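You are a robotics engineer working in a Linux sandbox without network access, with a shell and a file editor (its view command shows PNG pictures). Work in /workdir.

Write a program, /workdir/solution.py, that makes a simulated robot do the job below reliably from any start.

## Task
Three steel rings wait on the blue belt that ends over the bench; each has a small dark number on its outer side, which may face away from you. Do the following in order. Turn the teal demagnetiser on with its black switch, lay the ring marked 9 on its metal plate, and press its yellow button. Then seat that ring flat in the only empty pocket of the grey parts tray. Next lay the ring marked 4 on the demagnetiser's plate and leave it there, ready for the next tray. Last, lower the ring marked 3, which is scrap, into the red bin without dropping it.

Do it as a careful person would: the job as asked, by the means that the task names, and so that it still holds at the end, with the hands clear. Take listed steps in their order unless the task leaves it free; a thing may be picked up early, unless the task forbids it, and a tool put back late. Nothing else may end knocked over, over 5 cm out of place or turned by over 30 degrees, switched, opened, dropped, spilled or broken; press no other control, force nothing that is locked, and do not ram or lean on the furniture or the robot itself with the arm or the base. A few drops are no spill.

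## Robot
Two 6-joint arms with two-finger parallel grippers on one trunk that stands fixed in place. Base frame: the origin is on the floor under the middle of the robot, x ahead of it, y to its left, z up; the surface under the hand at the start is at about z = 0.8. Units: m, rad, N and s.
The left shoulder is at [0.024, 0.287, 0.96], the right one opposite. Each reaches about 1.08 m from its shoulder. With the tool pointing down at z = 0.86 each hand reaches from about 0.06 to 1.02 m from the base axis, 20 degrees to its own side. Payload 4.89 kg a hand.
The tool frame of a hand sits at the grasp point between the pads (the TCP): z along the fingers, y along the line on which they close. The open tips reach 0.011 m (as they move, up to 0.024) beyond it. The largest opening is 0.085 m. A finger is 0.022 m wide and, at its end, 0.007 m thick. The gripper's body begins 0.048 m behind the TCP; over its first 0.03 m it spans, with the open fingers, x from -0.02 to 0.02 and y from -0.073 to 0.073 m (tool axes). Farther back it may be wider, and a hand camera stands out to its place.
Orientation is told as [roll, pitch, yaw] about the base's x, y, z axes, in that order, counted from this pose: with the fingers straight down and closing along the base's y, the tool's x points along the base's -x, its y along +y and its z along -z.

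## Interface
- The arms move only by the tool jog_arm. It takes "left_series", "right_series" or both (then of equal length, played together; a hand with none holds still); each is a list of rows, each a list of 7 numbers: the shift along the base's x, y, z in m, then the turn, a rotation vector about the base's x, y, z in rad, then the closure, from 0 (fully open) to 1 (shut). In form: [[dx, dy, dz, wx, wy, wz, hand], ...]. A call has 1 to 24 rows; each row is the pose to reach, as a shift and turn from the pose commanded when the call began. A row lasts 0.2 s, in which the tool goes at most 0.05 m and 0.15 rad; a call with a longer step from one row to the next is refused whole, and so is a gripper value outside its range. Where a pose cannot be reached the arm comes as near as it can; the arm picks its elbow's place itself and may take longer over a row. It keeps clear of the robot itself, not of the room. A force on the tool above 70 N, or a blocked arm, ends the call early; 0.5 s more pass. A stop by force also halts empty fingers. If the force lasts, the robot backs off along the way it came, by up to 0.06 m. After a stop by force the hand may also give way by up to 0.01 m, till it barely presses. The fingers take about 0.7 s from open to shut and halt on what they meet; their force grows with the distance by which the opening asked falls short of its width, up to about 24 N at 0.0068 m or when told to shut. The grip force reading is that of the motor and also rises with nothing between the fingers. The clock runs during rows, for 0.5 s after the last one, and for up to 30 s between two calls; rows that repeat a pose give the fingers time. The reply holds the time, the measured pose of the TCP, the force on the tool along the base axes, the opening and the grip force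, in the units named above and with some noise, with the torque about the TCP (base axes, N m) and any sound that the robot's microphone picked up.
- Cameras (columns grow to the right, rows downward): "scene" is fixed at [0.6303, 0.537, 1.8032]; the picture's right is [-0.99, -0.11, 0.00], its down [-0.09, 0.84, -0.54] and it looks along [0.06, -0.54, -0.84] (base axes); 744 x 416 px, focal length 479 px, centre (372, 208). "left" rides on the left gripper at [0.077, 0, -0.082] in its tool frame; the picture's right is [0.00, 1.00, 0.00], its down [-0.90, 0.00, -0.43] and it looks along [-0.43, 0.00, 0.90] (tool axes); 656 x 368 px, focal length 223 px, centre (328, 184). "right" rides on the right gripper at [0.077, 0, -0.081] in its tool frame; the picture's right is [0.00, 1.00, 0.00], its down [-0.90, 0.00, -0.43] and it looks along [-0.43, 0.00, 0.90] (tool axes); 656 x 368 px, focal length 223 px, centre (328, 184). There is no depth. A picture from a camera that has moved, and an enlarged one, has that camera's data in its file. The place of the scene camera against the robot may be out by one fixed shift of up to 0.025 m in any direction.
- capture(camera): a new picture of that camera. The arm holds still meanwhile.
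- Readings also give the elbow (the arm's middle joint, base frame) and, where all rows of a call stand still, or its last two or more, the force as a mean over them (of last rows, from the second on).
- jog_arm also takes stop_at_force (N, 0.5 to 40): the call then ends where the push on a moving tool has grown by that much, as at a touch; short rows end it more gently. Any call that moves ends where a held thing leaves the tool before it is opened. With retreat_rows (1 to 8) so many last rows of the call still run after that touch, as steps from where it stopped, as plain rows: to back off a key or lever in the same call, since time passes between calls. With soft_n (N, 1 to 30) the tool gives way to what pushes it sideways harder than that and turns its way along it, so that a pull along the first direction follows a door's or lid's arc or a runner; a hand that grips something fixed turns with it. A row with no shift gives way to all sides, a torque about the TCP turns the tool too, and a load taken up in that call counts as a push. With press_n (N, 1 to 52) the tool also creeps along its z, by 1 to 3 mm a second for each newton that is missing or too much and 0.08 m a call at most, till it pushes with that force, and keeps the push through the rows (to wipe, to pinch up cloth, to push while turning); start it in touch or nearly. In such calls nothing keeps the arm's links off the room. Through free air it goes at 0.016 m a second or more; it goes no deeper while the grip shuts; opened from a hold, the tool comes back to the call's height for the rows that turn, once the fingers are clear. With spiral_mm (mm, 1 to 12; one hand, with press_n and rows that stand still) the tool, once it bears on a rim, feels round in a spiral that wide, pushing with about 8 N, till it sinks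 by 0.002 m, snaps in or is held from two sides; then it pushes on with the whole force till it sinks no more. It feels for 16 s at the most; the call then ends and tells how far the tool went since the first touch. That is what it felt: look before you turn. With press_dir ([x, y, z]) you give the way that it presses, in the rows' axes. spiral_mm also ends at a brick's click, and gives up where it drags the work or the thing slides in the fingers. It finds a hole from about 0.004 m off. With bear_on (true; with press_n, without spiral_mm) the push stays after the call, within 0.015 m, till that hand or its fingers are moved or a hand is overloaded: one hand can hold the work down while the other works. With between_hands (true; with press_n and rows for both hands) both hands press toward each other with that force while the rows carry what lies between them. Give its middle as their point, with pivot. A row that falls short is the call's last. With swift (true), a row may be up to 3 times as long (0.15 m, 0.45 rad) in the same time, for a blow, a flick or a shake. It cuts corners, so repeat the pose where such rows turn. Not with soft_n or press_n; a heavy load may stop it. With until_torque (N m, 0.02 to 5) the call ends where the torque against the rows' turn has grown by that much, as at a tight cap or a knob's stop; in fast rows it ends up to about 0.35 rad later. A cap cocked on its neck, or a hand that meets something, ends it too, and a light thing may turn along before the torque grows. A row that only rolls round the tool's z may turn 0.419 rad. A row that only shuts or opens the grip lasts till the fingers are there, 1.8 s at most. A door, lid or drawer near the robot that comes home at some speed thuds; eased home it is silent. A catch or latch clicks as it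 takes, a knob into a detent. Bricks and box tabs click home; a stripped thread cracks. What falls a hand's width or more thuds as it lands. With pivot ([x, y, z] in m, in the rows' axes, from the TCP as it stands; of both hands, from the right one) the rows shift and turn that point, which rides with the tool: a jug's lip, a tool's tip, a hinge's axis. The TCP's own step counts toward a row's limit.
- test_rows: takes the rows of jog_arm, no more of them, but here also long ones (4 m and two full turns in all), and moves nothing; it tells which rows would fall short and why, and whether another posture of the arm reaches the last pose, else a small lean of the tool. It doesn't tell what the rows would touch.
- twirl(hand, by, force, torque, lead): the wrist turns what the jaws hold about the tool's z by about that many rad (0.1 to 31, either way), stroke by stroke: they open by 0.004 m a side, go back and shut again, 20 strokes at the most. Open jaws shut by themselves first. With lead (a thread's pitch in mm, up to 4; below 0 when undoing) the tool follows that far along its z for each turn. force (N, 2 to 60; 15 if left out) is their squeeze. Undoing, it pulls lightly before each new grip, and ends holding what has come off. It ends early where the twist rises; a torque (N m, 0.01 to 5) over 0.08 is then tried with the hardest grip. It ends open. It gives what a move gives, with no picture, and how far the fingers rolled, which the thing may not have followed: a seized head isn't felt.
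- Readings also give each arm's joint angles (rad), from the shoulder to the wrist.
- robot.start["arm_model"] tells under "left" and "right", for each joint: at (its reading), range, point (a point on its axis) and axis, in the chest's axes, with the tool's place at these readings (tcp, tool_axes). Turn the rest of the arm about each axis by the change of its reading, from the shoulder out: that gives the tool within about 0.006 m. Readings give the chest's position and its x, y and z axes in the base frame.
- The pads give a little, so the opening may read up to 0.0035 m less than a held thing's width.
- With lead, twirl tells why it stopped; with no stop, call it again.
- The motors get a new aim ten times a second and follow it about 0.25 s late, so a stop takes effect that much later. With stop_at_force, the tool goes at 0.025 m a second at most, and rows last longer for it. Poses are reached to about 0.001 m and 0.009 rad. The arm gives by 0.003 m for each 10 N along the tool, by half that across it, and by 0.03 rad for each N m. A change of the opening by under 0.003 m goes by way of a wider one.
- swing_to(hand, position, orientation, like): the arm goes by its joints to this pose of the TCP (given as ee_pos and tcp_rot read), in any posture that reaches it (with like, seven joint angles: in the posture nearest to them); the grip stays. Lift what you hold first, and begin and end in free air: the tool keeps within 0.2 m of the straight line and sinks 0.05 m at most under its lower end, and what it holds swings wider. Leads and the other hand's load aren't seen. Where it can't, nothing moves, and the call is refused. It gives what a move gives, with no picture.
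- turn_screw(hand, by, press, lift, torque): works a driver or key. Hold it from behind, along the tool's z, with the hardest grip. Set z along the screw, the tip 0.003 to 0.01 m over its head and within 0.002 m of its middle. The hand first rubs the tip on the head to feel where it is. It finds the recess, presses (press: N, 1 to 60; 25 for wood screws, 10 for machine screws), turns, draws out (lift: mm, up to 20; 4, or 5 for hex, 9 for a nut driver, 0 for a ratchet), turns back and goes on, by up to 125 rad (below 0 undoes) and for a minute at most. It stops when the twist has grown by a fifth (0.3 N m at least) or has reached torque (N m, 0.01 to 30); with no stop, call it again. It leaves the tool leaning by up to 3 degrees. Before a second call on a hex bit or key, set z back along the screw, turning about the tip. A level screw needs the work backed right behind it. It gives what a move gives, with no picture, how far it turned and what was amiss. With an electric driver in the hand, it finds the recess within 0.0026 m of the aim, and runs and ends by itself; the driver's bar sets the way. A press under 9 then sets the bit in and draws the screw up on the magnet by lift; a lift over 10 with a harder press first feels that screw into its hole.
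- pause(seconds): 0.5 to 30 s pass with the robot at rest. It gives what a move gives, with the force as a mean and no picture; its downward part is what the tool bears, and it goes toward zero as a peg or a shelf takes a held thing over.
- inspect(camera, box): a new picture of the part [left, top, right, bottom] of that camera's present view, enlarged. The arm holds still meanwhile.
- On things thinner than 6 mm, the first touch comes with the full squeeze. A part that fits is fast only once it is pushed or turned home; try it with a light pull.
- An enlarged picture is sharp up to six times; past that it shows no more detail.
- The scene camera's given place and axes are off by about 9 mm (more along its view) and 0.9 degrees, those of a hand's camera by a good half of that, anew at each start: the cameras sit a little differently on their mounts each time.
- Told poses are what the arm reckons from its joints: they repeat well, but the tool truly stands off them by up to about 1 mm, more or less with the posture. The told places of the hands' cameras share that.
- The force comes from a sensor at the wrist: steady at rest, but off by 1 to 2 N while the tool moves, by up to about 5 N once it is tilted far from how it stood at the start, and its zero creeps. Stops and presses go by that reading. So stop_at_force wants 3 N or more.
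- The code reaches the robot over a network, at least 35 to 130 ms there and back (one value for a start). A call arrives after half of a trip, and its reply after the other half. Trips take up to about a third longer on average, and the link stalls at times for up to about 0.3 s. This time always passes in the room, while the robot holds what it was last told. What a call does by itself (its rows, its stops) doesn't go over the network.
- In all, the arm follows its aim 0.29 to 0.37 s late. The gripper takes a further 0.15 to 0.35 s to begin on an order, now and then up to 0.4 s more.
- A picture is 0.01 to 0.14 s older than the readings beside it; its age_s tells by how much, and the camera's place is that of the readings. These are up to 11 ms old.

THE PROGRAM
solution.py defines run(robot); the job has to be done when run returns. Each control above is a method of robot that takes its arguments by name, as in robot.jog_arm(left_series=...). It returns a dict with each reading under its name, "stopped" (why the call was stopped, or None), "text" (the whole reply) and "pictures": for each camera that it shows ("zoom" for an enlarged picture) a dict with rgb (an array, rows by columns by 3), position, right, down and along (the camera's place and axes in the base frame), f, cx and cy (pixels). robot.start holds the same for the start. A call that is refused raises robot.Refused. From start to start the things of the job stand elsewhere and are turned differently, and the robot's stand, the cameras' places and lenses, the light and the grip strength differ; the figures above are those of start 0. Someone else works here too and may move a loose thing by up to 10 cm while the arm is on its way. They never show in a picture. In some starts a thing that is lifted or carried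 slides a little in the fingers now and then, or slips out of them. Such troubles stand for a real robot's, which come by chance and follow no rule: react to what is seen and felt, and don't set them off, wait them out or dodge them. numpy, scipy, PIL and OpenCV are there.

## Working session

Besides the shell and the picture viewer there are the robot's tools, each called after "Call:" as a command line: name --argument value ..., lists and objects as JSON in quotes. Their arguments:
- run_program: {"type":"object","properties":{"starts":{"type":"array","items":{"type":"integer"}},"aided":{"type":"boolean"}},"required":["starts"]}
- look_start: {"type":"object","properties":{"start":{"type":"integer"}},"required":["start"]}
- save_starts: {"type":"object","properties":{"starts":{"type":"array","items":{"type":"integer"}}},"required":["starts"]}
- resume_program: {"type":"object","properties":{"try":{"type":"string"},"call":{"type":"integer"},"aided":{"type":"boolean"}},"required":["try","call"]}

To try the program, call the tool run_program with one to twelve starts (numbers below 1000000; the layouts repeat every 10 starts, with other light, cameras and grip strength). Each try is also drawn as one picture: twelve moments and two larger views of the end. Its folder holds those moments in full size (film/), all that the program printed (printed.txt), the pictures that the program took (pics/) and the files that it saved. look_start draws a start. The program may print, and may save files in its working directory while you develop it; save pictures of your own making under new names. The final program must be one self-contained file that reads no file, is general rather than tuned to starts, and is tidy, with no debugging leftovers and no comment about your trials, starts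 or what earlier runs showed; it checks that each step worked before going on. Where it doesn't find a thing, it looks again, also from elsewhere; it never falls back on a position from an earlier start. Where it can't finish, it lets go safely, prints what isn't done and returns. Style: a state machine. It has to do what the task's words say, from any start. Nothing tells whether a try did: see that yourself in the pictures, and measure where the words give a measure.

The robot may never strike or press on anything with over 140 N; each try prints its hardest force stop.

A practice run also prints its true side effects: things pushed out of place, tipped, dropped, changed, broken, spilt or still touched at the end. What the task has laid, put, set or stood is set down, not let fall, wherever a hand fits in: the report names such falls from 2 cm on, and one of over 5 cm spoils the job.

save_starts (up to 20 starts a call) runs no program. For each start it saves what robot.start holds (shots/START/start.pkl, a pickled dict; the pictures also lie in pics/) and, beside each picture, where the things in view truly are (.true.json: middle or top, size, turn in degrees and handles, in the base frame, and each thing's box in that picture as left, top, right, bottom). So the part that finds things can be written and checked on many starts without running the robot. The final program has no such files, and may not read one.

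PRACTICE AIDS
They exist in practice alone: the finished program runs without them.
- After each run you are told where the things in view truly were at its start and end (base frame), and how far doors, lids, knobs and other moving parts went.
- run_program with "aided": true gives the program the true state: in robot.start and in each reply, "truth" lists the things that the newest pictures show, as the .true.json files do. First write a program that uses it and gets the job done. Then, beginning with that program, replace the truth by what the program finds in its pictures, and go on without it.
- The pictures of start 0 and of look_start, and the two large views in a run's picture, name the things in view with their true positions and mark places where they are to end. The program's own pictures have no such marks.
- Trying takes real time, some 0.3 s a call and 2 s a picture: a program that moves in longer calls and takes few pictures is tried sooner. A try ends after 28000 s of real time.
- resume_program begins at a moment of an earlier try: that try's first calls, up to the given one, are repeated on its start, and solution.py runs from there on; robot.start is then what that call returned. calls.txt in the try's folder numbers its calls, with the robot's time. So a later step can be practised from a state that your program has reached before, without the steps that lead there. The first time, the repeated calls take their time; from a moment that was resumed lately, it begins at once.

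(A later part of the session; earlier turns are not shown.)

Call:
run_program --starts '[0,2,4,6,7,11,13,15,18,19]'

```text
start 0: the program ran to its end; ended at 287 s after 174 calls; force stops 0; side effects: none; picture: runs/009_start0/film.png
truly, at the start (base frame, m): demagnetiser switch middle [0.822, 0.33, 0.862], turned to 0.0 degrees (shut 0.0, open 60.0); steel ring middle [1.081, -0.205, 0.893], turned 83.0 degrees; demagnetiser plate top [0.82, 0.2, 0.85], turned -90.0 degrees; demagnetiser pulse button middle [0.768, 0.318, 0.856], slid to -0.0 (shut 0.0, open 0.004); third tray pocket top [0.559, 0.157, 0.805], turned -90.0 degrees; steel ring middle [0.745, -0.216, 0.893], turned 111.0 degrees; steel ring middle [0.581, -0.218, 0.893], turned 106.0 degrees; reject bin top [0.323, -0.296, 0.804], turned -154.0 degrees; reject bin middle [0.323, -0.296, 0.862], turned -154.0 degrees; steel ring middle [0.559, 0.25, 0.818], turned -90.0 degrees
truly, at the end (base frame, m): demagnetiser switch middle [0.822, 0.33, 0.862], turned to 60.0 degrees (shut 0.0, open 60.0); steel ring middle [0.818, 0.205, 0.863], turned 83.0 degrees; demagnetiser plate top [0.82, 0.2, 0.85], turned -90.0 degrees; demagnetiser pulse button middle [0.768, 0.318, 0.856], slid to -0.0 (shut 0.0, open 0.004); third tray pocket top [0.559, 0.157, 0.805], turned -90.0 degrees; steel ring middle [0.745, -0.216, 0.893], turned 111.0 degrees; steel ring middle [0.581, -0.218, 0.893], turned 106.0 degrees; reject bin top [0.323, -0.296, 0.804], turned -154.0 degrees; steel ring middle [0.559, 0.343, 0.818], turned -90.0 degrees; bench scale middle [0.61, 0.52, 0.809], turned -90.0 degrees; reject bin middle [0.323, -0.296, 0.862], turned -154.0 degrees; steel ring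 middle [0.652, 0.343, 0.818], turned -39.0 degrees; height gauge lever middle [0.648, -0.695, 0.938], turned to -0.0 degrees (shut 0.0, open 60.0); steel ring middle [0.559, 0.25, 0.818], turned -90.0 degrees; parts tray middle [0.605, 0.25, 0.809], turned -90.0 degrees; steel ring middle [0.652, 0.25, 0.818], turned -22.0 degrees
truly, parts that move: demagnetiser switch turns from 0 (shut) to 60 (open) degrees: 0 at the start, 0 to 60 on the way, 60 at the end; demagnetiser pulse button slides from 0 (shut) to 4 (open) mm: -0 at the start, -0 to -0 on the way, -0 at the end; height gauge lever turns from 0 (shut) to 60 (open) degrees: -0 at the start, -0 to -0 on the way, -0 at the end; gauge platen slides from 0 (shut) to 55 (open) mm: -0 at the start, -0 to -0 on the way, -0 at the end; height gauge zero button slides from 0 (shut) to 4 (open) mm: -0 at the start, -0 to -0 on the way, -0 at the end; bench scale tare button slides from 0 (shut) to 2 (open) mm: -0 at the start, -0 to -0 on the way, -0 at the end; ramp roller turns from 0 (shut) to 360 (open) degrees: 0 at the start, 0 to 0 on the way, 0 at the end; ramp roller turns from 0 (shut) to 360 (open) degrees: 0 at the start, 0 to 0 on the way, 0 at the end
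lay_first_ring: ring 9 did not come to rest on the plate (16 mm off)
put_aside: the right hand finds no way to [ 1.08 -0.21  0.95  0.35  0.95]
lay_first_ring: no grip takes ring 9 to the plate
lay_first_ring: ring 9 was not found again
lay_first_ring: ring 9 is not where it was
lay_first_ring: ring 9 is not where it was
lay_first_ring: ring 9 is not where it was
lay_first_ring: ring 9 is not where it was
lay_first_ring: ring 9 is not where it was
Not done: lay ring 9 on the plate; press the yellow button; seat ring 9 in the tray; lay ring 4 on the plate; lower ring 3 into the bin

start 2: the program ran to its end; ended at 342 s after 213 calls; force stops 0; side effects: none; picture: runs/009_start2/film.png
truly, at the start (base frame, m): demagnetiser switch middle [0.772, 0.28, 0.862], turned to 0.0 degrees (shut 0.0, open 60.0); steel ring middle [1.107, -0.283, 0.893], turned 177.0 degrees; demagnetiser plate top [0.77, 0.15, 0.85], turned -90.0 degrees; demagnetiser pulse button middle [0.718, 0.268, 0.856], slid to -0.0 (shut 0.0, open 0.004); third tray pocket top [0.509, 0.107, 0.805], turned -90.0 degrees; steel ring middle [0.679, -0.269, 0.893], turned -86.0 degrees; steel ring middle [0.504, -0.257, 0.893], turned -167.0 degrees; reject bin top [0.314, -0.358, 0.804], turned 170.0 degrees; steel ring middle [0.509, 0.2, 0.818], turned -90.0 degrees; steel ring middle [0.509, 0.293, 0.818], turned -90.0 degrees; steel ring middle [0.602, 0.2, 0.818], turned -22.0 degrees; steel ring middle [0.602, 0.293, 0.818], turned -39.0 degrees; parts tray middle [0.555, 0.2, 0.809], turned -90.0 degrees; steel ring middle [0.602, 0.107, 0.818], turned -90.0 degrees; bench scale tare button middle [0.474, 0.415, 0.819], slid to -0.0 (shut 0.0, open 0.002); bench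 scale middle [0.56, 0.47, 0.809], turned -90.0 degrees
truly, at the end (base frame, m): demagnetiser switch middle [0.772, 0.28, 0.862], turned to 60.0 degrees (shut 0.0, open 60.0); steel ring middle [0.508, 0.107, 0.818], turned -173.0 degrees; demagnetiser plate top [0.77, 0.15, 0.85], turned -90.0 degrees; demagnetiser pulse button middle [0.718, 0.268, 0.856], slid to -0.0 (shut 0.0, open 0.004); third tray pocket top [0.509, 0.107, 0.805], turned -90.0 degrees; steel ring middle [0.769, 0.147, 0.863], turned -87.0 degrees; steel ring middle [0.297, -0.354, 0.817], turned -167.0 degrees; reject bin top [0.314, -0.358, 0.804], turned 170.0 degrees; bench scale middle [0.56, 0.47, 0.809], turned -90.0 degrees; steel ring middle [0.509, 0.293, 0.818], turned -90.0 degrees; reject bin middle [0.314, -0.358, 0.862], turned 170.0 degrees; steel ring middle [0.602, 0.293, 0.818], turned -39.0 degrees; height gauge lever middle [0.598, -0.743, 0.938], turned to -0.0 degrees (shut 0.0, open 60.0); steel ring middle [0.509, 0.2, 0.818], turned -90.0 degrees; steel ring middle [0.602, 0.2, 0.818], turned -22.0 degrees; parts tray middle [0.555, 0.2, 0.809], turned -90.0 degrees
truly, parts that move: demagnetiser switch turns from 0 (shut) to 60 (open) degrees: 0 at the start, 0 to 60 on the way, 60 at the end; demagnetiser pulse button slides from 0 (shut) to 4 (open) mm: -0 at the start, -0 to 3.5 on the way, -0 at the end; bench scale tare button slides from 0 (shut) to 2 (open) mm: -0 at the start, -0 to -0 on the way, -0 at the end; height gauge lever turns from 0 (shut) to 60 (open) degrees: -0 at the start, -0 to -0 on the way, -0 at the end; ramp roller turns from 0 (shut) to 360 (open) degrees: 0 at the start, 0 to 0 on the way, 0 at the end; ramp roller turns from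 0 (shut) to 360 (open) degrees: 0 at the start, 0 to 0 on the way, 0 at the end; ramp roller turns from 0 (shut) to 360 (open) degrees: 0 at the start, 0 to 0 on the way, 0 at the end; ramp roller turns from 0 (shut) to 360 (open) degrees: 0 at the start, 0 to 0 on the way, 0 at the end
lay_first_ring: the right hand did not get to its pose (stopped in row 5 (right hand): the arm was blocked (forearm on something outside); the commanded pose is now the measured one)
The job is done.

start 4: the program ran to its end; ended at 285 s after 182 calls; force stops 0; side effects: none; picture: runs/009_start4/film.png
truly, at the start (base frame, m): demagnetiser switch middle [0.822, 0.23, 0.862], turned to 0.0 degrees (shut 0.0, open 60.0); steel ring middle [1.05, -0.312, 0.893], turned 53.0 degrees; demagnetiser plate top [0.82, 0.1, 0.85], turned -90.0 degrees; demagnetiser pulse button middle [0.768, 0.218, 0.856], slid to -0.0 (shut 0.0, open 0.004); third tray pocket top [0.559, 0.057, 0.805], turned -90.0 degrees; steel ring middle [0.78, -0.314, 0.893], turned -98.0 degrees; steel ring middle [0.561, -0.291, 0.893], turned -56.0 degrees; steel ring middle [0.559, 0.15, 0.818], turned -90.0 degrees; reject bin middle [0.336, -0.42, 0.862], turned -134.0 degrees; steel ring middle [0.559, 0.243, 0.818], turned -90.0 degrees; parts tray middle [0.605, 0.15, 0.809], turned -90.0 degrees; steel ring middle [0.652, 0.15, 0.818], turned -22.0 degrees; steel ring middle [0.652, 0.057, 0.818], turned -90.0 degrees; steel ring middle [0.652, 0.243, 0.818], turned -39.0 degrees
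truly, at the end (base frame, m): demagnetiser switch middle [0.822, 0.23, 0.862], turned to 60.0 degrees (shut 0.0, open 60.0); steel ring middle [0.558, 0.057, 0.818], turned 72.0 degrees; demagnetiser plate top [0.82, 0.1, 0.85], turned -90.0 degrees; demagnetiser pulse button middle [0.768, 0.218, 0.856], slid to -0.0 (shut 0.0, open 0.004); third tray pocket top [0.559, 0.057, 0.805], turned -90.0 degrees; steel ring middle [0.821, 0.1, 0.863], turned -98.0 degrees; steel ring middle [0.322, -0.434, 0.817], turned -159.0 degrees; reject bin top [0.336, -0.42, 0.804], turned -134.0 degrees; bench scale tare button middle [0.524, 0.365, 0.819], slid to -0.0 (shut 0.0, open 0.002); reject bin middle [0.336, -0.42, 0.862], turned -134.0 degrees; bench scale middle [0.61, 0.42, 0.809], turned -90.0 degrees; steel ring middle [0.559, 0.243, 0.818], turned -90.0 degrees; steel ring middle [0.652, 0.243, 0.818], turned -39.0 degrees; steel ring middle [0.559, 0.15, 0.818], turned -90.0 degrees
truly, parts that move: demagnetiser switch turns from 0 (shut) to 60 (open) degrees: 0 at the start, 0 to 60 on the way, 60 at the end; demagnetiser pulse button slides from 0 (shut) to 4 (open) mm: -0 at the start, -0 to 3.4 on the way, -0 at the end; bench scale tare button slides from 0 (shut) to 2 (open) mm: -0 at the start, -0 to -0 on the way, -0 at the end; ramp roller turns from 0 (shut) to 360 (open) degrees: 0 at the start, 0 to 0 on the way, 0 at the end; ramp roller turns from 0 (shut) to 360 (open) degrees: 0 at the start, 0 to 0 on the way, 0 at the end; ramp roller turns from 0 (shut) to 360 (open) degrees: 0 at the start, 0 to 0 on the way, 0 at the end; ramp roller turns from 0 (shut) to 360 (open) degrees: 0 at the start, 0 to 0 on the way, 0 at the end; ramp roller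 turns from 0 (shut) to 360 (open) degrees: 0 at the start, 0 to 0 on the way, 0 at the end
The job is done.

start 6: the program ran to its end; ended at 293 s after 188 calls; force stops 0; side effects: none; picture: runs/009_start6/film.png
truly, at the start (base frame, m): demagnetiser switch middle [0.822, 0.28, 0.862], turned to 0.0 degrees (shut 0.0, open 60.0); steel ring middle [1.032, -0.273, 0.893], turned -2.0 degrees; demagnetiser plate top [0.82, 0.15, 0.85], turned -90.0 degrees; demagnetiser pulse button middle [0.768, 0.268, 0.856], slid to -0.0 (shut 0.0, open 0.004); third tray pocket top [0.559, 0.107, 0.805], turned -90.0 degrees; steel ring middle [0.793, -0.256, 0.893], turned 120.0 degrees; steel ring middle [0.576, -0.253, 0.893], turned 77.0 degrees; reject bin top [0.331, -0.436, 0.804], turned 82.0 degrees; steel ring middle [0.559, 0.293, 0.818], turned -90.0 degrees; steel ring middle [0.559, 0.2, 0.818], turned -90.0 degrees; steel ring middle [0.652, 0.293, 0.818], turned -39.0 degrees; steel ring middle [0.652, 0.2, 0.818], turned -22.0 degrees; parts tray middle [0.605, 0.2, 0.809], turned -90.0 degrees; bench scale tare button middle [0.524, 0.415, 0.819], slid to -0.0 (shut 0.0, open 0.002); steel ring middle [0.652, 0.107, 0.818], turned -90.0 degrees; bench scale middle [0.61, 0.47, 0.809], turned -90.0 degrees
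truly, at the end (base frame, m): demagnetiser switch middle [0.822, 0.28, 0.862], turned to 60.0 degrees (shut 0.0, open 60.0); steel ring middle [0.56, 0.107, 0.818], turned 3.0 degrees; demagnetiser plate top [0.82, 0.15, 0.85], turned -90.0 degrees; demagnetiser pulse button middle [0.768, 0.268, 0.856], slid to -0.0 (shut 0.0, open 0.004); third tray pocket top [0.559, 0.107, 0.805], turned -90.0 degrees; steel ring middle [0.822, 0.151, 0.863], turned 120.0 degrees; steel ring middle [0.328, -0.456, 0.817], turned 99.0 degrees; reject bin top [0.331, -0.436, 0.804], turned 82.0 degrees; reject bin middle [0.331, -0.436, 0.862], turned 82.0 degrees; bench scale middle [0.61, 0.47, 0.809], turned -90.0 degrees; steel ring middle [0.559, 0.293, 0.818], turned -90.0 degrees; steel ring middle [0.652, 0.293, 0.818], turned -39.0 degrees; steel ring middle [0.559, 0.2, 0.818], turned -90.0 degrees; height gauge lever middle [0.648, -0.743, 0.938], turned to -0.0 degrees (shut 0.0, open 60.0); parts tray middle [0.605, 0.2, 0.809], turned -90.0 degrees; steel ring middle [0.652, 0.2, 0.818], turned -22.0 degrees
truly, parts that move: demagnetiser switch turns from 0 (shut) to 60 (open) degrees: 0 at the start, 0 to 60 on the way, 60 at the end; demagnetiser pulse button slides from 0 (shut) to 4 (open) mm: -0 at the start, -0 to 3.5 on the way, -0 at the end; bench scale tare button slides from 0 (shut) to 2 (open) mm: -0 at the start, -0 to -0 on the way, -0 at the end; spray bottle trigger turns from 0 (shut) to 20 (open) degrees: -0 at the start, -0 to -0 on the way, -0 at the end; height gauge lever turns from 0 (shut) to 60 (open) degrees: -0 at the start, -0 to -0 on the way, -0 at the end; ramp roller turns from 0 (shut) to 360 (open) degrees: 0 at the start, 0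 to 0 on the way, 0 at the end; ramp roller turns from 0 (shut) to 360 (open) degrees: 0 at the start, 0 to 0 on the way, 0 at the end; ramp roller turns from 0 (shut) to 360 (open) degrees: 0 at the start, 0 to 0 on the way, 0 at the end
The job is done.

start 7: the program ran to its end; ended at 318 s after 193 calls; force stops 0; side effects: none; picture: runs/009_start7/film.png
truly, at the start (base frame, m): demagnetiser switch middle [0.822, 0.23, 0.862], turned to 0.0 degrees (shut 0.0, open 60.0); steel ring middle [0.896, -0.308, 0.893], turned -161.0 degrees; demagnetiser plate top [0.82, 0.1, 0.85], turned -90.0 degrees; demagnetiser pulse button middle [0.768, 0.218, 0.856], slid to -0.0 (shut 0.0, open 0.004); third tray pocket top [0.559, 0.057, 0.805], turned -90.0 degrees; steel ring middle [0.693, -0.319, 0.893], turned 118.0 degrees; steel ring middle [0.569, -0.331, 0.893], turned 5.0 degrees; reject bin top [0.329, -0.126, 0.804], turned 65.0 degrees; steel ring middle [0.559, 0.243, 0.818], turned -90.0 degrees; steel ring middle [0.559, 0.15, 0.818], turned -90.0 degrees; steel ring middle [0.652, 0.243, 0.818], turned -39.0 degrees; parts tray middle [0.605, 0.15, 0.809], turned -90.0 degrees; steel ring middle [0.652, 0.15, 0.818], turned -22.0 degrees; bench scale tare button middle [0.524, 0.365, 0.819], slid to -0.0 (shut 0.0, open 0.002); steel ring middle [0.652, 0.057, 0.818], turned -90.0 degrees; reject bin middle [0.329, -0.126, 0.862], turned 65.0 degrees
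truly, at the end (base frame, m): demagnetiser switch middle [0.822, 0.23, 0.862], turned to 60.0 degrees (shut 0.0, open 60.0); steel ring middle [0.558, 0.057, 0.818], turned -160.0 degrees; demagnetiser plate top [0.82, 0.1, 0.85], turned -90.0 degrees; demagnetiser pulse button middle [0.768, 0.218, 0.856], slid to -0.0 (shut 0.0, open 0.004); third tray pocket top [0.559, 0.057, 0.805], turned -90.0 degrees; steel ring middle [0.82, 0.101, 0.863], turned 118.0 degrees; steel ring middle [0.319, -0.143, 0.817], turned 19.0 degrees; reject bin top [0.329, -0.126, 0.804], turned 65.0 degrees; bench scale tare button middle [0.524, 0.365, 0.819], slid to -0.0 (shut 0.0, open 0.002); bench scale middle [0.61, 0.42, 0.809], turned -90.0 degrees; steel ring middle [0.559, 0.243, 0.818], turned -90.0 degrees; steel ring middle [0.652, 0.243, 0.818], turned -39.0 degrees; steel ring middle [0.559, 0.15, 0.818], turned -90.0 degrees
truly, parts that move: demagnetiser switch turns from 0 (shut) to 60 (open) degrees: 0 at the start, 0 to 60 on the way, 60 at the end; demagnetiser pulse button slides from 0 (shut) to 4 (open) mm: -0 at the start, -0 to 3.5 on the way, -0 at the end; bench scale tare button slides from 0 (shut) to 2 (open) mm: -0 at the start, -0 to -0 on the way, -0 at the end; ramp roller turns from 0 (shut) to 360 (open) degrees: 0 at the start, 0 to 0 on the way, 0 at the end; ramp roller turns from 0 (shut) to 360 (open) degrees: 0 at the start, 0 to 0 on the way, 0 at the end; ramp roller turns from 0 (shut) to 360 (open) degrees: 0 at the start, 0 to 0 on the way, 0 at the end; ramp roller turns from 0 (shut) to 360 (open) degrees: 0 at the start, 0 to 0 on the way, 0 at the end; ramp roller turns from 0 (shut) to 360 (open) degrees: 0 at the start, 0 to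 0 on the way, 0 at the end
lay_first_ring: ring 9 is not where it was
The job is done.

start 11: the program ran to its end; ended at 284 s after 181 calls; force stops 0; side effects: none; picture: runs/009_start11/film.png
truly, at the start (base frame, m): demagnetiser switch middle [0.822, 0.23, 0.862], turned to 0.0 degrees (shut 0.0, open 60.0); steel ring middle [0.872, -0.29, 0.893], turned -146.0 degrees; demagnetiser plate top [0.82, 0.1, 0.85], turned -90.0 degrees; demagnetiser pulse button middle [0.768, 0.218, 0.856], slid to -0.0 (shut 0.0, open 0.004); third tray pocket top [0.559, 0.057, 0.805], turned -90.0 degrees; steel ring middle [0.752, -0.339, 0.893], turned 88.0 degrees; steel ring middle [0.649, -0.325, 0.893], turned -169.0 degrees; steel ring middle [0.559, 0.243, 0.818], turned -90.0 degrees; steel ring middle [0.559, 0.15, 0.818], turned -90.0 degrees; steel ring middle [0.652, 0.243, 0.818], turned -39.0 degrees; reject bin middle [0.333, -0.416, 0.862], turned -158.0 degrees; bench scale tare button middle [0.524, 0.365, 0.819], slid to -0.0 (shut 0.0, open 0.002); steel ring middle [0.652, 0.15, 0.818], turned -22.0 degrees; parts tray middle [0.605, 0.15, 0.809], turned -90.0 degrees
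truly, at the end (base frame, m): demagnetiser switch middle [0.822, 0.23, 0.862], turned to 60.0 degrees (shut 0.0, open 60.0); steel ring middle [0.559, 0.058, 0.818], turned -146.0 degrees; demagnetiser plate top [0.82, 0.1, 0.85], turned -90.0 degrees; demagnetiser pulse button middle [0.768, 0.218, 0.856], slid to -0.0 (shut 0.0, open 0.004); third tray pocket top [0.559, 0.057, 0.805], turned -90.0 degrees; steel ring middle [0.82, 0.1, 0.863], turned 88.0 degrees; steel ring middle [0.316, -0.423, 0.817], turned -166.0 degrees; reject bin top [0.333, -0.416, 0.804], turned -158.0 degrees; bench scale tare button middle [0.524, 0.365, 0.819], slid to -0.0 (shut 0.0, open 0.002); reject bin middle [0.333, -0.416, 0.862], turned -158.0 degrees; bench scale middle [0.61, 0.42, 0.809], turned -90.0 degrees; steel ring middle [0.559, 0.243, 0.818], turned -90.0 degrees; steel ring middle [0.652, 0.243, 0.818], turned -39.0 degrees; steel ring middle [0.559, 0.15, 0.818], turned -90.0 degrees
truly, parts that move: demagnetiser switch turns from 0 (shut) to 60 (open) degrees: 0 at the start, 0 to 60 on the way, 60 at the end; demagnetiser pulse button slides from 0 (shut) to 4 (open) mm: -0 at the start, -0 to 3.4 on the way, -0 at the end; bench scale tare button slides from 0 (shut) to 2 (open) mm: -0 at the start, -0 to -0 on the way, -0 at the end; ramp roller turns from 0 (shut) to 360 (open) degrees: 0 at the start, 0 to 0 on the way, 0 at the end; ramp roller turns from 0 (shut) to 360 (open) degrees: 0 at the start, 0 to 0 on the way, 0 at the end; ramp roller turns from 0 (shut) to 360 (open) degrees: 0 at the start, 0 to 0 on the way, 0 at the end; ramp roller turns from 0 (shut) to 360 (open) degrees: 0 at the start, 0 to 0 on the way, 0 at the end; ramp roller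 turns from 0 (shut) to 360 (open) degrees: 0 at the start, 0 to 0 on the way, 0 at the end
The job is done.

start 13: the program ran to its end; ended at 286 s after 182 calls; force stops 0; side effects: none; picture: runs/009_start13/film.png
truly, at the start (base frame, m): demagnetiser switch middle [0.822, 0.23, 0.862], turned to 0.0 degrees (shut 0.0, open 60.0); steel ring middle [0.862, -0.298, 0.893], turned -127.0 degrees; demagnetiser plate top [0.82, 0.1, 0.85], turned -90.0 degrees; demagnetiser pulse button middle [0.768, 0.218, 0.856], slid to -0.0 (shut 0.0, open 0.004); third tray pocket top [0.559, 0.057, 0.805], turned -90.0 degrees; steel ring middle [0.73, -0.294, 0.893], turned 31.0 degrees; steel ring middle [0.57, -0.285, 0.893], turned 101.0 degrees; reject bin top [0.331, -0.288, 0.804], turned 165.0 degrees; reject bin middle [0.331, -0.288, 0.862], turned 165.0 degrees; steel ring middle [0.559, 0.15, 0.818], turned -90.0 degrees; steel ring middle [0.559, 0.243, 0.818], turned -90.0 degrees
truly, at the end (base frame, m): demagnetiser switch middle [0.822, 0.23, 0.862], turned to 60.0 degrees (shut 0.0, open 60.0); steel ring middle [0.559, 0.057, 0.818], turned -127.0 degrees; demagnetiser plate top [0.82, 0.1, 0.85], turned -90.0 degrees; demagnetiser pulse button middle [0.768, 0.218, 0.856], slid to -0.0 (shut 0.0, open 0.004); third tray pocket top [0.559, 0.057, 0.805], turned -90.0 degrees; steel ring middle [0.822, 0.099, 0.863], turned 30.0 degrees; steel ring middle [0.315, -0.282, 0.817], turned 106.0 degrees; reject bin top [0.331, -0.288, 0.804], turned 165.0 degrees; bench scale tare button middle [0.524, 0.365, 0.819], slid to -0.0 (shut 0.0, open 0.002); bench scale middle [0.61, 0.42, 0.809], turned -90.0 degrees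; reject bin middle [0.331, -0.288, 0.862], turned 165.0 degrees; steel ring middle [0.559, 0.243, 0.818], turned -90.0 degrees; steel ring middle [0.652, 0.243, 0.818], turned -39.0 degrees; steel ring middle [0.559, 0.15, 0.818], turned -90.0 degrees
truly, parts that move: demagnetiser switch turns from 0 (shut) to 60 (open) degrees: 0 at the start, 0 to 60 on the way, 60 at the end; demagnetiser pulse button slides from 0 (shut) to 4 (open) mm: -0 at the start, -0 to 3.4 on the way, -0 at the end; bench scale tare button slides from 0 (shut) to 2 (open) mm: -0 at the start, -0 to -0 on the way, -0 at the end; ramp roller turns from 0 (shut) to 360 (open) degrees: 0 at the start, 0 to 0 on the way, 0 at the end; ramp roller turns from 0 (shut) to 360 (open) degrees: 0 at the start, 0 to 0 on the way, 0 at the end; ramp roller turns from 0 (shut) to 360 (open) degrees: 0 at the start, 0 to 0 on the way, 0 at the end; ramp roller turns from 0 (shut) to 360 (open) degrees: 0 at the start, 0 to 0 on the way, 0 at the end; ramp roller turns from 0 (shut) to 360 (open) degrees: 0 at the start, 0 to 0 on the way, 0 at the end
The job is done.

start 15: the program ran to its end; ended at 33 s after 24 calls; force stops 0; side effects: none; picture: runs/009_start15/film.png
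truly, at the start (base frame, m): demagnetiser switch middle [0.872, 0.23, 0.862], turned to 0.0 degrees (shut 0.0, open 60.0); steel ring middle [0.973, -0.292, 0.893], turned 124.0 degrees; demagnetiser plate top [0.87, 0.1, 0.85], turned -90.0 degrees; demagnetiser pulse button middle [0.818, 0.218, 0.856], slid to -0.0 (shut 0.0, open 0.004); third tray pocket top [0.609, 0.057, 0.805], turned -90.0 degrees; steel ring middle [0.81, -0.289, 0.893], turned 99.0 degrees; steel ring middle [0.617, -0.308, 0.893], turned 31.0 degrees; reject bin top [0.378, -0.469, 0.804], turned 46.0 degrees; steel ring middle [0.609, 0.243, 0.818], turned -90.0 degrees; steel ring middle [0.609, 0.15, 0.818], turned -90.0 degrees; steel ring middle [0.702, 0.243, 0.818], turned -39.0 degrees; parts tray middle [0.655, 0.15, 0.809], turned -90.0 degrees; steel ring middle [0.702, 0.15, 0.818], turned -22.0 degrees; bench scale tare button middle [0.574, 0.365, 0.819], slid to -0.0 (shut 0.0, open 0.002); steel ring middle [0.702, 0.057, 0.818], turned -90.0 degrees; bench scale middle [0.66, 0.42, 0.809], turned -90.0 degrees
truly, at the end (base frame, m): demagnetiser switch middle [0.872, 0.23, 0.862], turned to 0.0 degrees (shut 0.0, open 60.0); steel ring middle [0.973, -0.292, 0.893], turned 124.0 degrees; demagnetiser plate top [0.87, 0.1, 0.85], turned -90.0 degrees; demagnetiser pulse button middle [0.818, 0.218, 0.856], slid to -0.0 (shut 0.0, open 0.004); third tray pocket top [0.609, 0.057, 0.805], turned -90.0 degrees; steel ring middle [0.81, -0.289, 0.893], turned 99.0 degrees; steel ring middle [0.617, -0.308, 0.893], turned 31.0 degrees; reject bin top [0.378, -0.469, 0.804], turned 46.0 degrees; reject bin middle [0.378, -0.469, 0.862], turned 46.0 degrees; bench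 scale tare button middle [0.574, 0.365, 0.819], slid to -0.0 (shut 0.0, open 0.002); bench scale middle [0.66, 0.42, 0.809], turned -90.0 degrees; steel ring middle [0.609, 0.243, 0.818], turned -90.0 degrees; steel ring middle [0.702, 0.243, 0.818], turned -39.0 degrees; steel ring middle [0.609, 0.15, 0.818], turned -90.0 degrees
truly, parts that move: demagnetiser switch turns from 0 (shut) to 60 (open) degrees: 0 at the start, 0 to 0 on the way, 0 at the end; demagnetiser pulse button slides from 0 (shut) to 4 (open) mm: -0 at the start, -0 to -0 on the way, -0 at the end; bench scale tare button slides from 0 (shut) to 2 (open) mm: -0 at the start, -0 to -0 on the way, -0 at the end
switch_on: the switch's pointer was not made out
switch_on: the switch's pointer was not made out
switch_on: the switch's pointer was not made out
switch_on: the switch's pointer was not made out
switch_on: the switch's pointer was not made out
switch_on: the switch's pointer was not made out
switch_on: the switch's pointer was not made out
switch_on: the switch's pointer was not made out
Not done: switch the demagnetiser on; lay ring 9 on the plate; press the yellow button; seat ring 9 in the tray; lay ring 4 on the plate; lower ring 3 into the bin

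start 18: the program ran to its end; ended at 307 s after 196 calls; force stops 0; side effects: none; picture: runs/009_start18/film.png
truly, at the start (base frame, m): demagnetiser switch middle [0.822, 0.23, 0.862], turned to 0.0 degrees (shut 0.0, open 60.0); steel ring middle [0.957, -0.334, 0.893], turned -5.0 degrees; demagnetiser plate top [0.82, 0.1, 0.85], turned -90.0 degrees; demagnetiser pulse button middle [0.768, 0.218, 0.856], slid to -0.0 (shut 0.0, open 0.004); third tray pocket top [0.559, 0.057, 0.805], turned -90.0 degrees; steel ring middle [0.723, -0.3, 0.893], turned 9.0 degrees; steel ring middle [0.607, -0.31, 0.893], turned -20.0 degrees; reject bin top [0.35, -0.224, 0.804], turned -52.0 degrees; steel ring middle [0.559, 0.15, 0.818], turned -90.0 degrees; steel ring middle [0.559, 0.243, 0.818], turned -90.0 degrees; steel ring middle [0.652, 0.15, 0.818], turned -22.0 degrees; parts tray middle [0.605, 0.15, 0.809], turned -90.0 degrees; steel ring middle [0.652, 0.243, 0.818], turned -39.0 degrees; steel ring middle [0.652, 0.057, 0.818], turned -90.0 degrees; bench scale tare button middle [0.524, 0.365, 0.819], slid to -0.0 (shut 0.0, open 0.002); reject bin middle [0.35, -0.224, 0.862], turned -52.0 degrees
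truly, at the end (base frame, m): demagnetiser switch middle [0.822, 0.23, 0.862], turned to 60.0 degrees (shut 0.0, open 60.0); steel ring middle [0.56, 0.057, 0.818], turned -5.0 degrees; demagnetiser plate top [0.82, 0.1, 0.85], turned -90.0 degrees; demagnetiser pulse button middle [0.768, 0.218, 0.856], slid to -0.0 (shut 0.0, open 0.004); third tray pocket top [0.559, 0.057, 0.805], turned -90.0 degrees; steel ring middle [0.822, 0.099, 0.863], turned 7.0 degrees; steel ring middle [0.338, -0.209, 0.817], turned -22.0 degrees; reject bin top [0.35, -0.224, 0.804], turned -52.0 degrees; bench scale tare button middle [0.524, 0.365, 0.819], slid to -0.0 (shut 0.0, open 0.002); bench scale middle [0.61, 0.42, 0.809], turned -90.0 degrees; steel ring middle [0.559, 0.243, 0.818], turned -90.0 degrees; reject bin middle [0.35, -0.224, 0.862], turned -52.0 degrees; steel ring middle [0.652, 0.243, 0.818], turned -39.0 degrees; steel ring middle [0.559, 0.15, 0.818], turned -90.0 degrees
truly, parts that move: demagnetiser switch turns from 0 (shut) to 60 (open) degrees: 0 at the start, 0 to 60 on the way, 60 at the end; demagnetiser pulse button slides from 0 (shut) to 4 (open) mm: -0 at the start, -0 to 3.3 on the way, -0 at the end; bench scale tare button slides from 0 (shut) to 2 (open) mm: -0 at the start, -0 to -0 on the way, -0 at the end; ramp roller turns from 0 (shut) to 360 (open) degrees: 0 at the start, 0 to 0 on the way, 0 at the end; ramp roller turns from 0 (shut) to 360 (open) degrees: 0 at the start, 0 to 0 on the way, 0 at the end; ramp roller turns from 0 (shut) to 360 (open) degrees: 0 at the start, 0 to 0 on the way, 0 at the end; ramp roller turns from 0 (shut) to 360 (open) degrees: 0 at the start, 0 to 0 on the way, 0 at the end; ramp roller turns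 from 0 (shut) to 360 (open) degrees: 0 at the start, 0 to 0 on the way, 0 at the end
lay_second_ring: ring 4 is not where it was
The job is done.

start 19: the program ran to its end; ended at 303 s after 187 calls; force stops 0; side effects: none; picture: runs/009_start19/film.png
truly, at the start (base frame, m): demagnetiser switch middle [0.872, 0.28, 0.862], turned to 0.0 degrees (shut 0.0, open 60.0); steel ring middle [0.882, -0.241, 0.893], turned 104.0 degrees; demagnetiser plate top [0.87, 0.15, 0.85], turned -90.0 degrees; demagnetiser pulse button middle [0.818, 0.268, 0.856], slid to -0.0 (shut 0.0, open 0.004); third tray pocket top [0.609, 0.107, 0.805], turned -90.0 degrees; steel ring middle [0.745, -0.26, 0.893], turned -65.0 degrees; steel ring middle [0.657, -0.26, 0.893], turned -20.0 degrees; reject bin top [0.438, -0.181, 0.804], turned -19.0 degrees; steel ring middle [0.609, 0.2, 0.818], turned -90.0 degrees; steel ring middle [0.609, 0.293, 0.818], turned -90.0 degrees; parts tray middle [0.655, 0.2, 0.809], turned -90.0 degrees; steel ring middle [0.702, 0.2, 0.818], turned -22.0 degrees; steel ring middle [0.702, 0.107, 0.818], turned -90.0 degrees; steel ring middle [0.702, 0.293, 0.818], turned -39.0 degrees; bench scale tare button middle [0.574, 0.415, 0.819], slid to -0.0 (shut 0.0, open 0.002); reject bin middle [0.438, -0.181, 0.862], turned -19.0 degrees
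truly, at the end (base frame, m): demagnetiser switch middle [0.872, 0.28, 0.862], turned to 60.0 degrees (shut 0.0, open 60.0); steel ring middle [0.609, 0.107, 0.818], turned 104.0 degrees; demagnetiser plate top [0.87, 0.15, 0.85], turned -90.0 degrees; demagnetiser pulse button middle [0.818, 0.268, 0.856], slid to -0.0 (shut 0.0, open 0.004); third tray pocket top [0.609, 0.107, 0.805], turned -90.0 degrees; steel ring middle [0.87, 0.15, 0.863], turned -65.0 degrees; steel ring middle [0.42, -0.176, 0.817], turned -19.0 degrees; reject bin top [0.438, -0.181, 0.804], turned -19.0 degrees; bench scale tare button middle [0.574, 0.415, 0.819], slid to -0.0 (shut 0.0, open 0.002); steel ring middle [0.609, 0.293, 0.818], turned -90.0 degrees; bench scale middle [0.66, 0.47, 0.809], turned -90.0 degrees; reject bin middle [0.438, -0.181, 0.862], turned -19.0 degrees; steel ring middle [0.702, 0.293, 0.818], turned -39.0 degrees; steel ring middle [0.609, 0.2, 0.818], turned -90.0 degrees; height gauge lever middle [0.698, -0.743, 0.938], turned to -0.0 degrees (shut 0.0, open 60.0); parts tray middle [0.655, 0.2, 0.809], turned -90.0 degrees
truly, parts that move: demagnetiser switch turns from 0 (shut) to 60 (open) degrees: 0 at the start, 0 to 60 on the way, 60 at the end; demagnetiser pulse button slides from 0 (shut) to 4 (open) mm: -0 at the start, -0 to 3.3 on the way, -0 at the end; bench scale tare button slides from 0 (shut) to 2 (open) mm: -0 at the start, -0 to -0 on the way, -0 at the end; height gauge lever turns from 0 (shut) to 60 (open) degrees: -0 at the start, -0 to -0 on the way, -0 at the end; ramp roller turns from 0 (shut) to 360 (open) degrees: 0 at the start, 0 to 0 on the way, 0 at the end; ramp roller turns from 0 (shut) to 360 (open) degrees: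 0 at the start, 0 to 0 on the way, 0 at the end; ramp roller turns from 0 (shut) to 360 (open) degrees: 0 at the start, 0 to 0 on the way, 0 at the end; ramp roller turns from 0 (shut) to 360 (open) degrees: 0 at the start, 0 to 0 on the way, 0 at the end
The job is done.
```

```bash
cd /workdir; echo == 0; sed -n '/plan the plate/,$p' runs/009_start0/trace.txt | cut -c1-190 | head -42; echo == 2; sed -n '/plan the plate/,/Done: lay ring 9/p' runs/009_start2/trace.txt | cut -c1-210; echo == 15; head -14 runs/009_start15/trace.txt | cut -c1-200; ls runs/009_start15/pics | grep png | tr '\n' ' '
```

```text
== 0
   . plan the plate right pick 350 lean 55 drop 350 cpu 2.1
   . sight (1.0824 -0.2050 0.9052 y82 t0.6) 
   . sight (1.0822 -0.2052 0.9055 y82 t0.9) 
   . jog r t=118 [1.0824 -0.2050 0.9000 | 350 54.7] F[-2.9  1.4 -0.9] M[-0.04 -0.32 -0.11] op 0.0850 {'stop_at_force': 4}   
   . sight (1.0821 -0.2051 0.9058 y82 t0.8) 
   . set_opening r t=120 (0.0,) -> 0.0796 grip 23.8 F[-3.2 -0.9  0.3] 
   . jog r t=122 [1.0829 -0.2050 0.9741 | 350 54.8] F[-2.6  1.4 -5.1] M[-0.03 -0.34 -0.15] op 0.0796    
   . sight (1.0831 -0.2046 0.9797 y83 t1.3) 
   . holding_pose [0.8194 0.2010 0.8704 | 350 54.7] 
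   . jog r t=123 [1.0829 -0.2051 0.9748 | 350 54.7] F[-2.2  1.1 -5.4] M[-0.02 -0.34 -0.14] op 0.0796    
   . jog r t=128 [0.8195 0.2011 0.9747 | 350 54.8] F[-2.5  1.1 -5.1] M[-0.01 -0.34 -0.09] op 0.0796    
   . jog r t=129 [0.8188 0.2018 0.9183 | 350 54.7] F[-2.4  1.7 -4.9] M[-0.07 -0.33 -0.18] op 0.0796    
   . sight (0.8187 0.2021 0.9239 y83 t1.1) 
   . holding_pose [0.8197 0.2010 0.8704 | 350 55.3] 
   . jog r t=131 [0.8204 0.2006 0.8826 | 350 55.2] F[-2.2  1.3 -5.1] M[-0.01 -0.34 -0.12] op 0.0796    
   . jog r t=134 [0.8214 0.2029 0.8863 | 350 56.2] F[-2.3  1.4 -4.6] M[ 0.   -0.3  -0.13] op 0.0796 {'stop_at_force': 5} stopped in row 13 (right hand): the arm was blocked (forearm on somet
   . jog r t=136 [0.8198 0.1999 0.9014 | 350 55.3] F[-2.4  1.5 -5.7] M[-0.07 -0.41 -0.17] op 0.0796    
lay_first_ring: ring 9 did not come to rest on the plate (16 mm off)
   . sight (0.8199 0.2006 0.9067 y83 t0.7) 
   . holding_pose [1.0820 -0.2051 0.9005 | 20 54.7] 
put_aside: the right hand finds no way to [ 1.08 -0.21  0.95  0.35  0.95]
   . set_opening r t=138 (0.085,) -> 0.0850 grip 0.1 F[-2.3  1.1 -1.2] 
   . sight None at [ 1.104 -0.367  0.849] 
   . sight None at [ 1.09  -0.37   0.813] 
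   . sight (1.1400 -0.3714 0.8490 y148 t2.7) 
   . search (1.1400 -0.3714 0.8490 y148 t2.7) cpu 1.5
   . plan the plate None 
lay_first_ring: no grip takes ring 9 to the plate
   . sight None at [ 1.16  -0.363  0.851] 
   . sight None at [ 1.117 -0.415  0.876] 
   . sight None at [ 1.149 -0.422  0.858] 
   . sight None at [ 1.055 -0.365  0.844] 
   . sight None at [ 1.054 -0.416  0.844] 
   . sight None at [ 1.037 -0.404  0.898] 
   . sight None at [ 1.041 -0.424  0.811] 
   . sight None at [ 0.97  -0.366  0.881] 
lay_first_ring: ring 9 was not found again
   . sight (1.1354 -0.3918 0.8667 y-90 t1.3) 
   . search (1.1354 -0.3918 0.8667 y-90 t1.3) 
   . plan the plate right pick 10 lean 60 drop 45 cpu 1.2
   . sight None at [ 1.135 -0.392  0.867] 
lay_first_ring: ring 9 is not where it was
== 2
   . plan the plate right pick 30 lean 60 drop 45 cpu 2.0
   . sight (1.1065 -0.2832 0.9046 y177 t0.3) 
   . sight (1.1065 -0.2831 0.9050 y177 t0.2) 
   . jog r t=115 [1.1063 -0.2832 0.9000 | 30 59.7] F[-1.4  0.   1.1] M[-0.11  0.02 -0.07] op 0.0853 {'stop_at_force': 4}   
   . sight (1.1066 -0.2831 0.9049 y177 t0.3) 
   . set_opening r t=117 (0.0,) -> 0.0797 grip 32.6 F[-1.1  1.6  2.3] 
   . jog r t=119 [1.1067 -0.2836 0.9744 | 30 59.6] F[-1.9 -0.6 -3.7] M[ 0.02 -0.1  -0.06] op 0.0797    
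   . sight (1.1065 -0.2828 0.9795 y177 t0.2) 
   . holding_pose [0.7688 0.1473 0.8709 | 45 59.4] 
   . jog r t=120 [1.1067 -0.2835 0.9744 | 30 59.6] F[-1.8 -0.4 -3.7] M[ 0.01 -0.1  -0.09] op 0.0797    
   . jog r t=124 [0.9379 -0.0680 0.9754 | 37 59.9] F[-1.8 -0.7 -3.7] M[ 0.02 -0.11 -0.07] op 0.0797    
   . jog r t=127 [0.7682 0.1477 0.9752 | 45 59.2] F[-2.   0.5 -4.5] M[ 0.01 -0.2  -0.24] op 0.0797    
   . jog r t=129 [0.7695 0.1472 0.9176 | 45 59.2] F[-3.   0.5 -3.4] M[-0.1  -0.19 -0.32] op 0.0797    
   . sight (0.7692 0.1482 0.9227 y-168 t0.6) 
   . holding_pose [0.7687 0.1472 0.8709 | 45 59.8] 
   . jog r t=131 [0.7751 0.1473 0.9305 | 45 60.2] F[-3.4  0.3 -4.4] M[ 0.01 -0.29 -0.33] op 0.0797  stopped in row 5 (right hand): the arm was blocked (forearm on somethi  
lay_first_ring: the right hand did not get to its pose (stopped in row 5 (right hand): the arm was blocked (forearm on something outside); the commanded pose is now the measured one)
   . sight (0.7751 0.1480 0.9365 y-48 t0.6) 
   . holding_pose [0.7885 -0.2595 0.9000 | 40 59.6] 
   . jog r t=133 [0.7755 0.1474 0.9749 | 45 60.3] F[-3.   0.5 -4. ] M[-0.04 -0.24 -0.31] op 0.0797    
   . jog r t=138 [0.7879 -0.2596 0.9752 | 40 59.5] F[-2.6  1.  -3.7] M[-0.12 -0.17 -0.32] op 0.0797    
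   . jog r t=138 [0.7885 -0.2593 0.9473 | 40 59.9] F[-2.3  0.2 -3.5] M[-0.05 -0.12 -0.21] op 0.0797    
   . sight (0.7885 -0.2582 0.9520 y-173 t0.5) 
   . holding_pose [0.7884 -0.2596 0.9013 | 40 59.5] 
   . jog r t=141 [0.7884 -0.2594 0.9127 | 40 59.4] F[-2.6  0.1 -3.7] M[-0.03 -0.18 -0.21] op 0.0797    
   . jog r t=144 [0.7886 -0.2600 0.9000 | 40 59.5] F[-3.   0.5 -2.3] M[-0.01 -0.18 -0.23] op 0.0797 {'stop_at_force': 5} stopped in row 12 (right hand): touch;  lies on the row's line, as far  
   . set_opening r t=145 (0.085,) -> 0.0853 grip 0.0 F[-2.8  0.6  0.5] 
   . sight (0.7884 -0.2593 0.9052 y-173 t0.2) 
   . plan the plate right pick 45 lean 10 drop 45 
   . sight (0.7882 -0.2593 0.9051 y-173 t0.3) 
   . sight (0.7882 -0.2593 0.9052 y-173 t0.3) 
   . jog r t=161 [0.7884 -0.2595 0.9003 | 45 10.1] F[-0.6  0.3  0.6] M[-0.06 -0.09 -0.02] op 0.0853 {'stop_at_force': 4}   
   . sight (0.7883 -0.2594 0.9051 y-173 t0.3) 
   . set_opening r t=163 (0.0,) -> 0.0799 grip 32.7 F[-3.4  0.9  2.4] 
   . jog r t=166 [0.7887 -0.2598 0.9744 | 45 10.1] F[-0.8  0.3 -4.5] M[-0.05 -0.15 -0.02] op 0.0799    
   . sight (0.7882 -0.2592 0.9787 y-173 t0.4) 
   . holding_pose [0.7690 0.1475 0.8717 | 45 10.5] 
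   . jog r t=167 [0.7889 -0.2598 0.9751 | 45 10.1] F[-1.2  0.7 -4. ] M[-0.11 -0.21 -0.04] op 0.0799    
   . jog r t=171 [0.7687 0.1473 0.9746 | 45 10.4] F[-1.6  0.2 -3.7] M[-0.06 -0.24 -0.04] op 0.0799    
   . jog r t=173 [0.7691 0.1476 0.9192 | 45 10.4] F[-1.   0.8 -3.6] M[-0.12 -0.15 -0.03] op 0.0799    
   . sight (0.7687 0.1483 0.9236 y-173 t0.4) 
   . holding_pose [0.7689 0.1474 0.8716 | 45 10.3] 
   . jog r t=175 [0.7687 0.1479 0.8835 | 45 10.8] F[-1.1  0.6 -2.8] M[-0.13 -0.18 -0.02] op 0.0799    
   . jog r t=178 [0.7690 0.1468 0.8707 | 45 10.3] F[-2.   0.8 -1. ] M[-0.05 -0.36  0.01] op 0.0799 {'stop_at_force': 5} stopped in row 13 (right hand): touch;  lies on the row's line, as far  
   . set_opening r t=180 (0.085,) -> 0.0853 grip 0.1 F[-1.1  0.5  0.2] 
   . sight (0.7686 0.1475 0.8753 y-173 t0.2) 
Done: lay ring 9 on the plate.
   . plan the plate right pick 70 lean 10 drop 70 cpu 1.0
   . sight (0.6784 -0.2689 0.9052 y-86 t0.3) 
   . sight (0.6784 -0.2691 0.9051 y-86 t0.2) 
   . jog r t=268 [0.6786 -0.2693 0.8995 | 70 10.1] F[-1.6  1.   0.6] M[-0.16 -0.23 -0.04] op 0.0853 {'stop_at_force': 4}   
   . sight (0.6784 -0.2690 0.9051 y-86 t0.2) 
   . set_opening r t=270 (0.0,) -> 0.0797 grip 32.8 F[-2.   2.2  0.8] 
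   . jog r t=273 [0.6785 -0.2687 0.9751 | 70 10.0] F[-1.1  1.  -3.7] M[-0.16 -0.17 -0.05] op 0.0797    
   . sight (0.6778 -0.2680 0.9804 y-86 t0.4) 
   . holding_pose [0.7688 0.1471 0.8707 | 70 10.3] 
   . jog r t=277 [0.7692 0.1472 0.9746 | 70 10.3] F[-1.1  0.7 -3.7] M[-0.1  -0.18 -0.01] op 0.0797    
   . jog r t=279 [0.7688 0.1471 0.9176 | 70 10.4] F[-1.3  1.4 -3.2] M[-0.25 -0.2  -0.04] op 0.0797    
   . sight (0.7681 0.1475 0.9229 y-87 t0.4) 
   . holding_pose [0.7690 0.1474 0.8707 | 70 10.1] 
   . jog r t=281 [0.7693 0.1477 0.8832 | 70 10.3] F[-1.   1.3 -3.2] M[-0.21 -0.15 -0.02] op 0.0797    
   . jog r t=284 [0.7685 0.1466 0.8700 | 70 10.1] F[-1.9  1.1 -1.6] M[-0.21 -0.25 -0.05] op 0.0797 {'stop_at_force': 5} stopped in row 13 (right hand): touch;  lies on the row's line, as far  
   . set_opening r t=286 (0.085,) -> 0.0853 grip 0.0 F[-1.   1.   0.2] 
   . sight (0.7680 0.1471 0.8752 y-87 t0.2) 
Done: lay ring 4 on the plate.
   . locate_bin [ 0.3154 -0.3583  0.8   ] 79.8 
   . plan the bin right pick 170 lean 13 drop 170 
   . sight (0.5031 -0.2568 0.9050 y-167 t0.2) 
   . sight (0.5034 -0.2570 0.9049 y-167 t0.3) 
   . jog r t=305 [0.5031 -0.2568 0.9034 | 170 12.9] F[0.1 0.4 0.1] M[-0.07 -0.03  0.01] op 0.0853 {'stop_at_force': 4}   
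   . sight (0.5031 -0.2565 0.9049 y-167 t0.3) 
   . set_opening r t=308 (0.0,) -> 0.0799 grip 32.6 F[0.8 0.7 2.9] 
   . jog r t=310 [0.5036 -0.2573 0.9745 | 170 12.9] F[-0.1  0.8 -4.3] M[-0.12 -0.02  0.02] op 0.0799    
   . sight (0.5038 -0.2570 0.9759 y-167 t0.3) 
   . holding_pose [0.2966 -0.3549 0.8286 | 170 13.1] 
   . jog r t=311 [0.5036 -0.2572 0.9744 | 170 12.9] F[-0.2  0.5 -3.9] M[-0.1  -0.06  0.01] op 0.0799    
   . jog r t=314 [0.2965 -0.3551 0.9990 | 170 13.2] F[ 0.   0.7 -3.6] M[-0.12 -0.03  0.03] op 0.0799    
   . sight (0.2967 -0.3543 1.0002 y-167 t0.7) 
   . holding_pose [0.2967 -0.3549 0.8288 | 170 13.2] 
   . jog r t=317 [0.2965 -0.3549 0.9639 | 170 13.2] F[-0.3  0.4 -3.1] M[-0.09 -0.09  0.01] op 0.0799    
   . jog r t=320 [0.2963 -0.3550 0.9002 | 170 13.2] F[-0.3  0.7 -3.5] M[-0.12 -0.06  0.04] op 0.0799 {'stop_at_force': 5}   
   . jog r t=323 [0.2967 -0.3551 0.8370 | 170 13.2] F[-0.4  0.6 -3.6] M[-0.12 -0.07  0.02] op 0.0799 {'stop_at_force': 5}   
   . jog r t=326 [0.2965 -0.3542 0.8276 | 170 13.2] F[ 0.   0.6 -3. ] M[-0.08 -0.07  0.02] op 0.0799 {'stop_at_force': 5} stopped in row 9 (right hand): touch;  lies on the row's line, as far   
   . set_opening r t=327 (0.085,) -> 0.0853 grip 0.0 F[0.2 0.6 0.1] 
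   . sight (0.2963 -0.3544 0.8296 y-167 t0.1) 
Done: lower ring 3 into the bin.
   . sight (0.7685 0.1475 0.8763 y-87 t0.1) 
The job is done.
== 15
   . locate_tray [0.6108 0.0544 0.805 ] 0.1 
   . sight (0.7038 0.1472 0.8217 y-22 t0.3) 
   . sight (0.7041 0.1472 0.8217 y-22 t0.3) 
   . sight (0.6994 0.1465 0.8217 y-22 t0.2) 
   . sight (0.6987 0.1518 0.8216 y-22 t0.4) 
   . sight (0.7033 0.1534 0.8216 y-22 t0.3) 
   . calibrate [ 3.2  1.4 -9.1] [-0.19 -0.1  -0.16] 
   . locate_tray [0.6092 0.0568 0.805 ] 0.2 
   . locate_demagnetiser [array([0.8705, 0.1   , 0.85  ]), array([0.8184, 0.2172, 0.847 ]), array([0.8704, 0.2292, 0.847 ])] 
switch_on: the switch's pointer was not made out
switch_on: the switch's pointer was not made out
switch_on: the switch's pointer was not made out
switch_on: the switch's pointer was not made out
switch_on: the switch's pointer was not made out
000_left.png 000_right.png 000_scene.png 003_left.png 004_zoom.png 008_zoom.png 010_zoom.png 013_zoom.png 015_zoom.png 018_zoom.png 023_left.png 024_zoom.png 025_scene.png 027_left.png 
```

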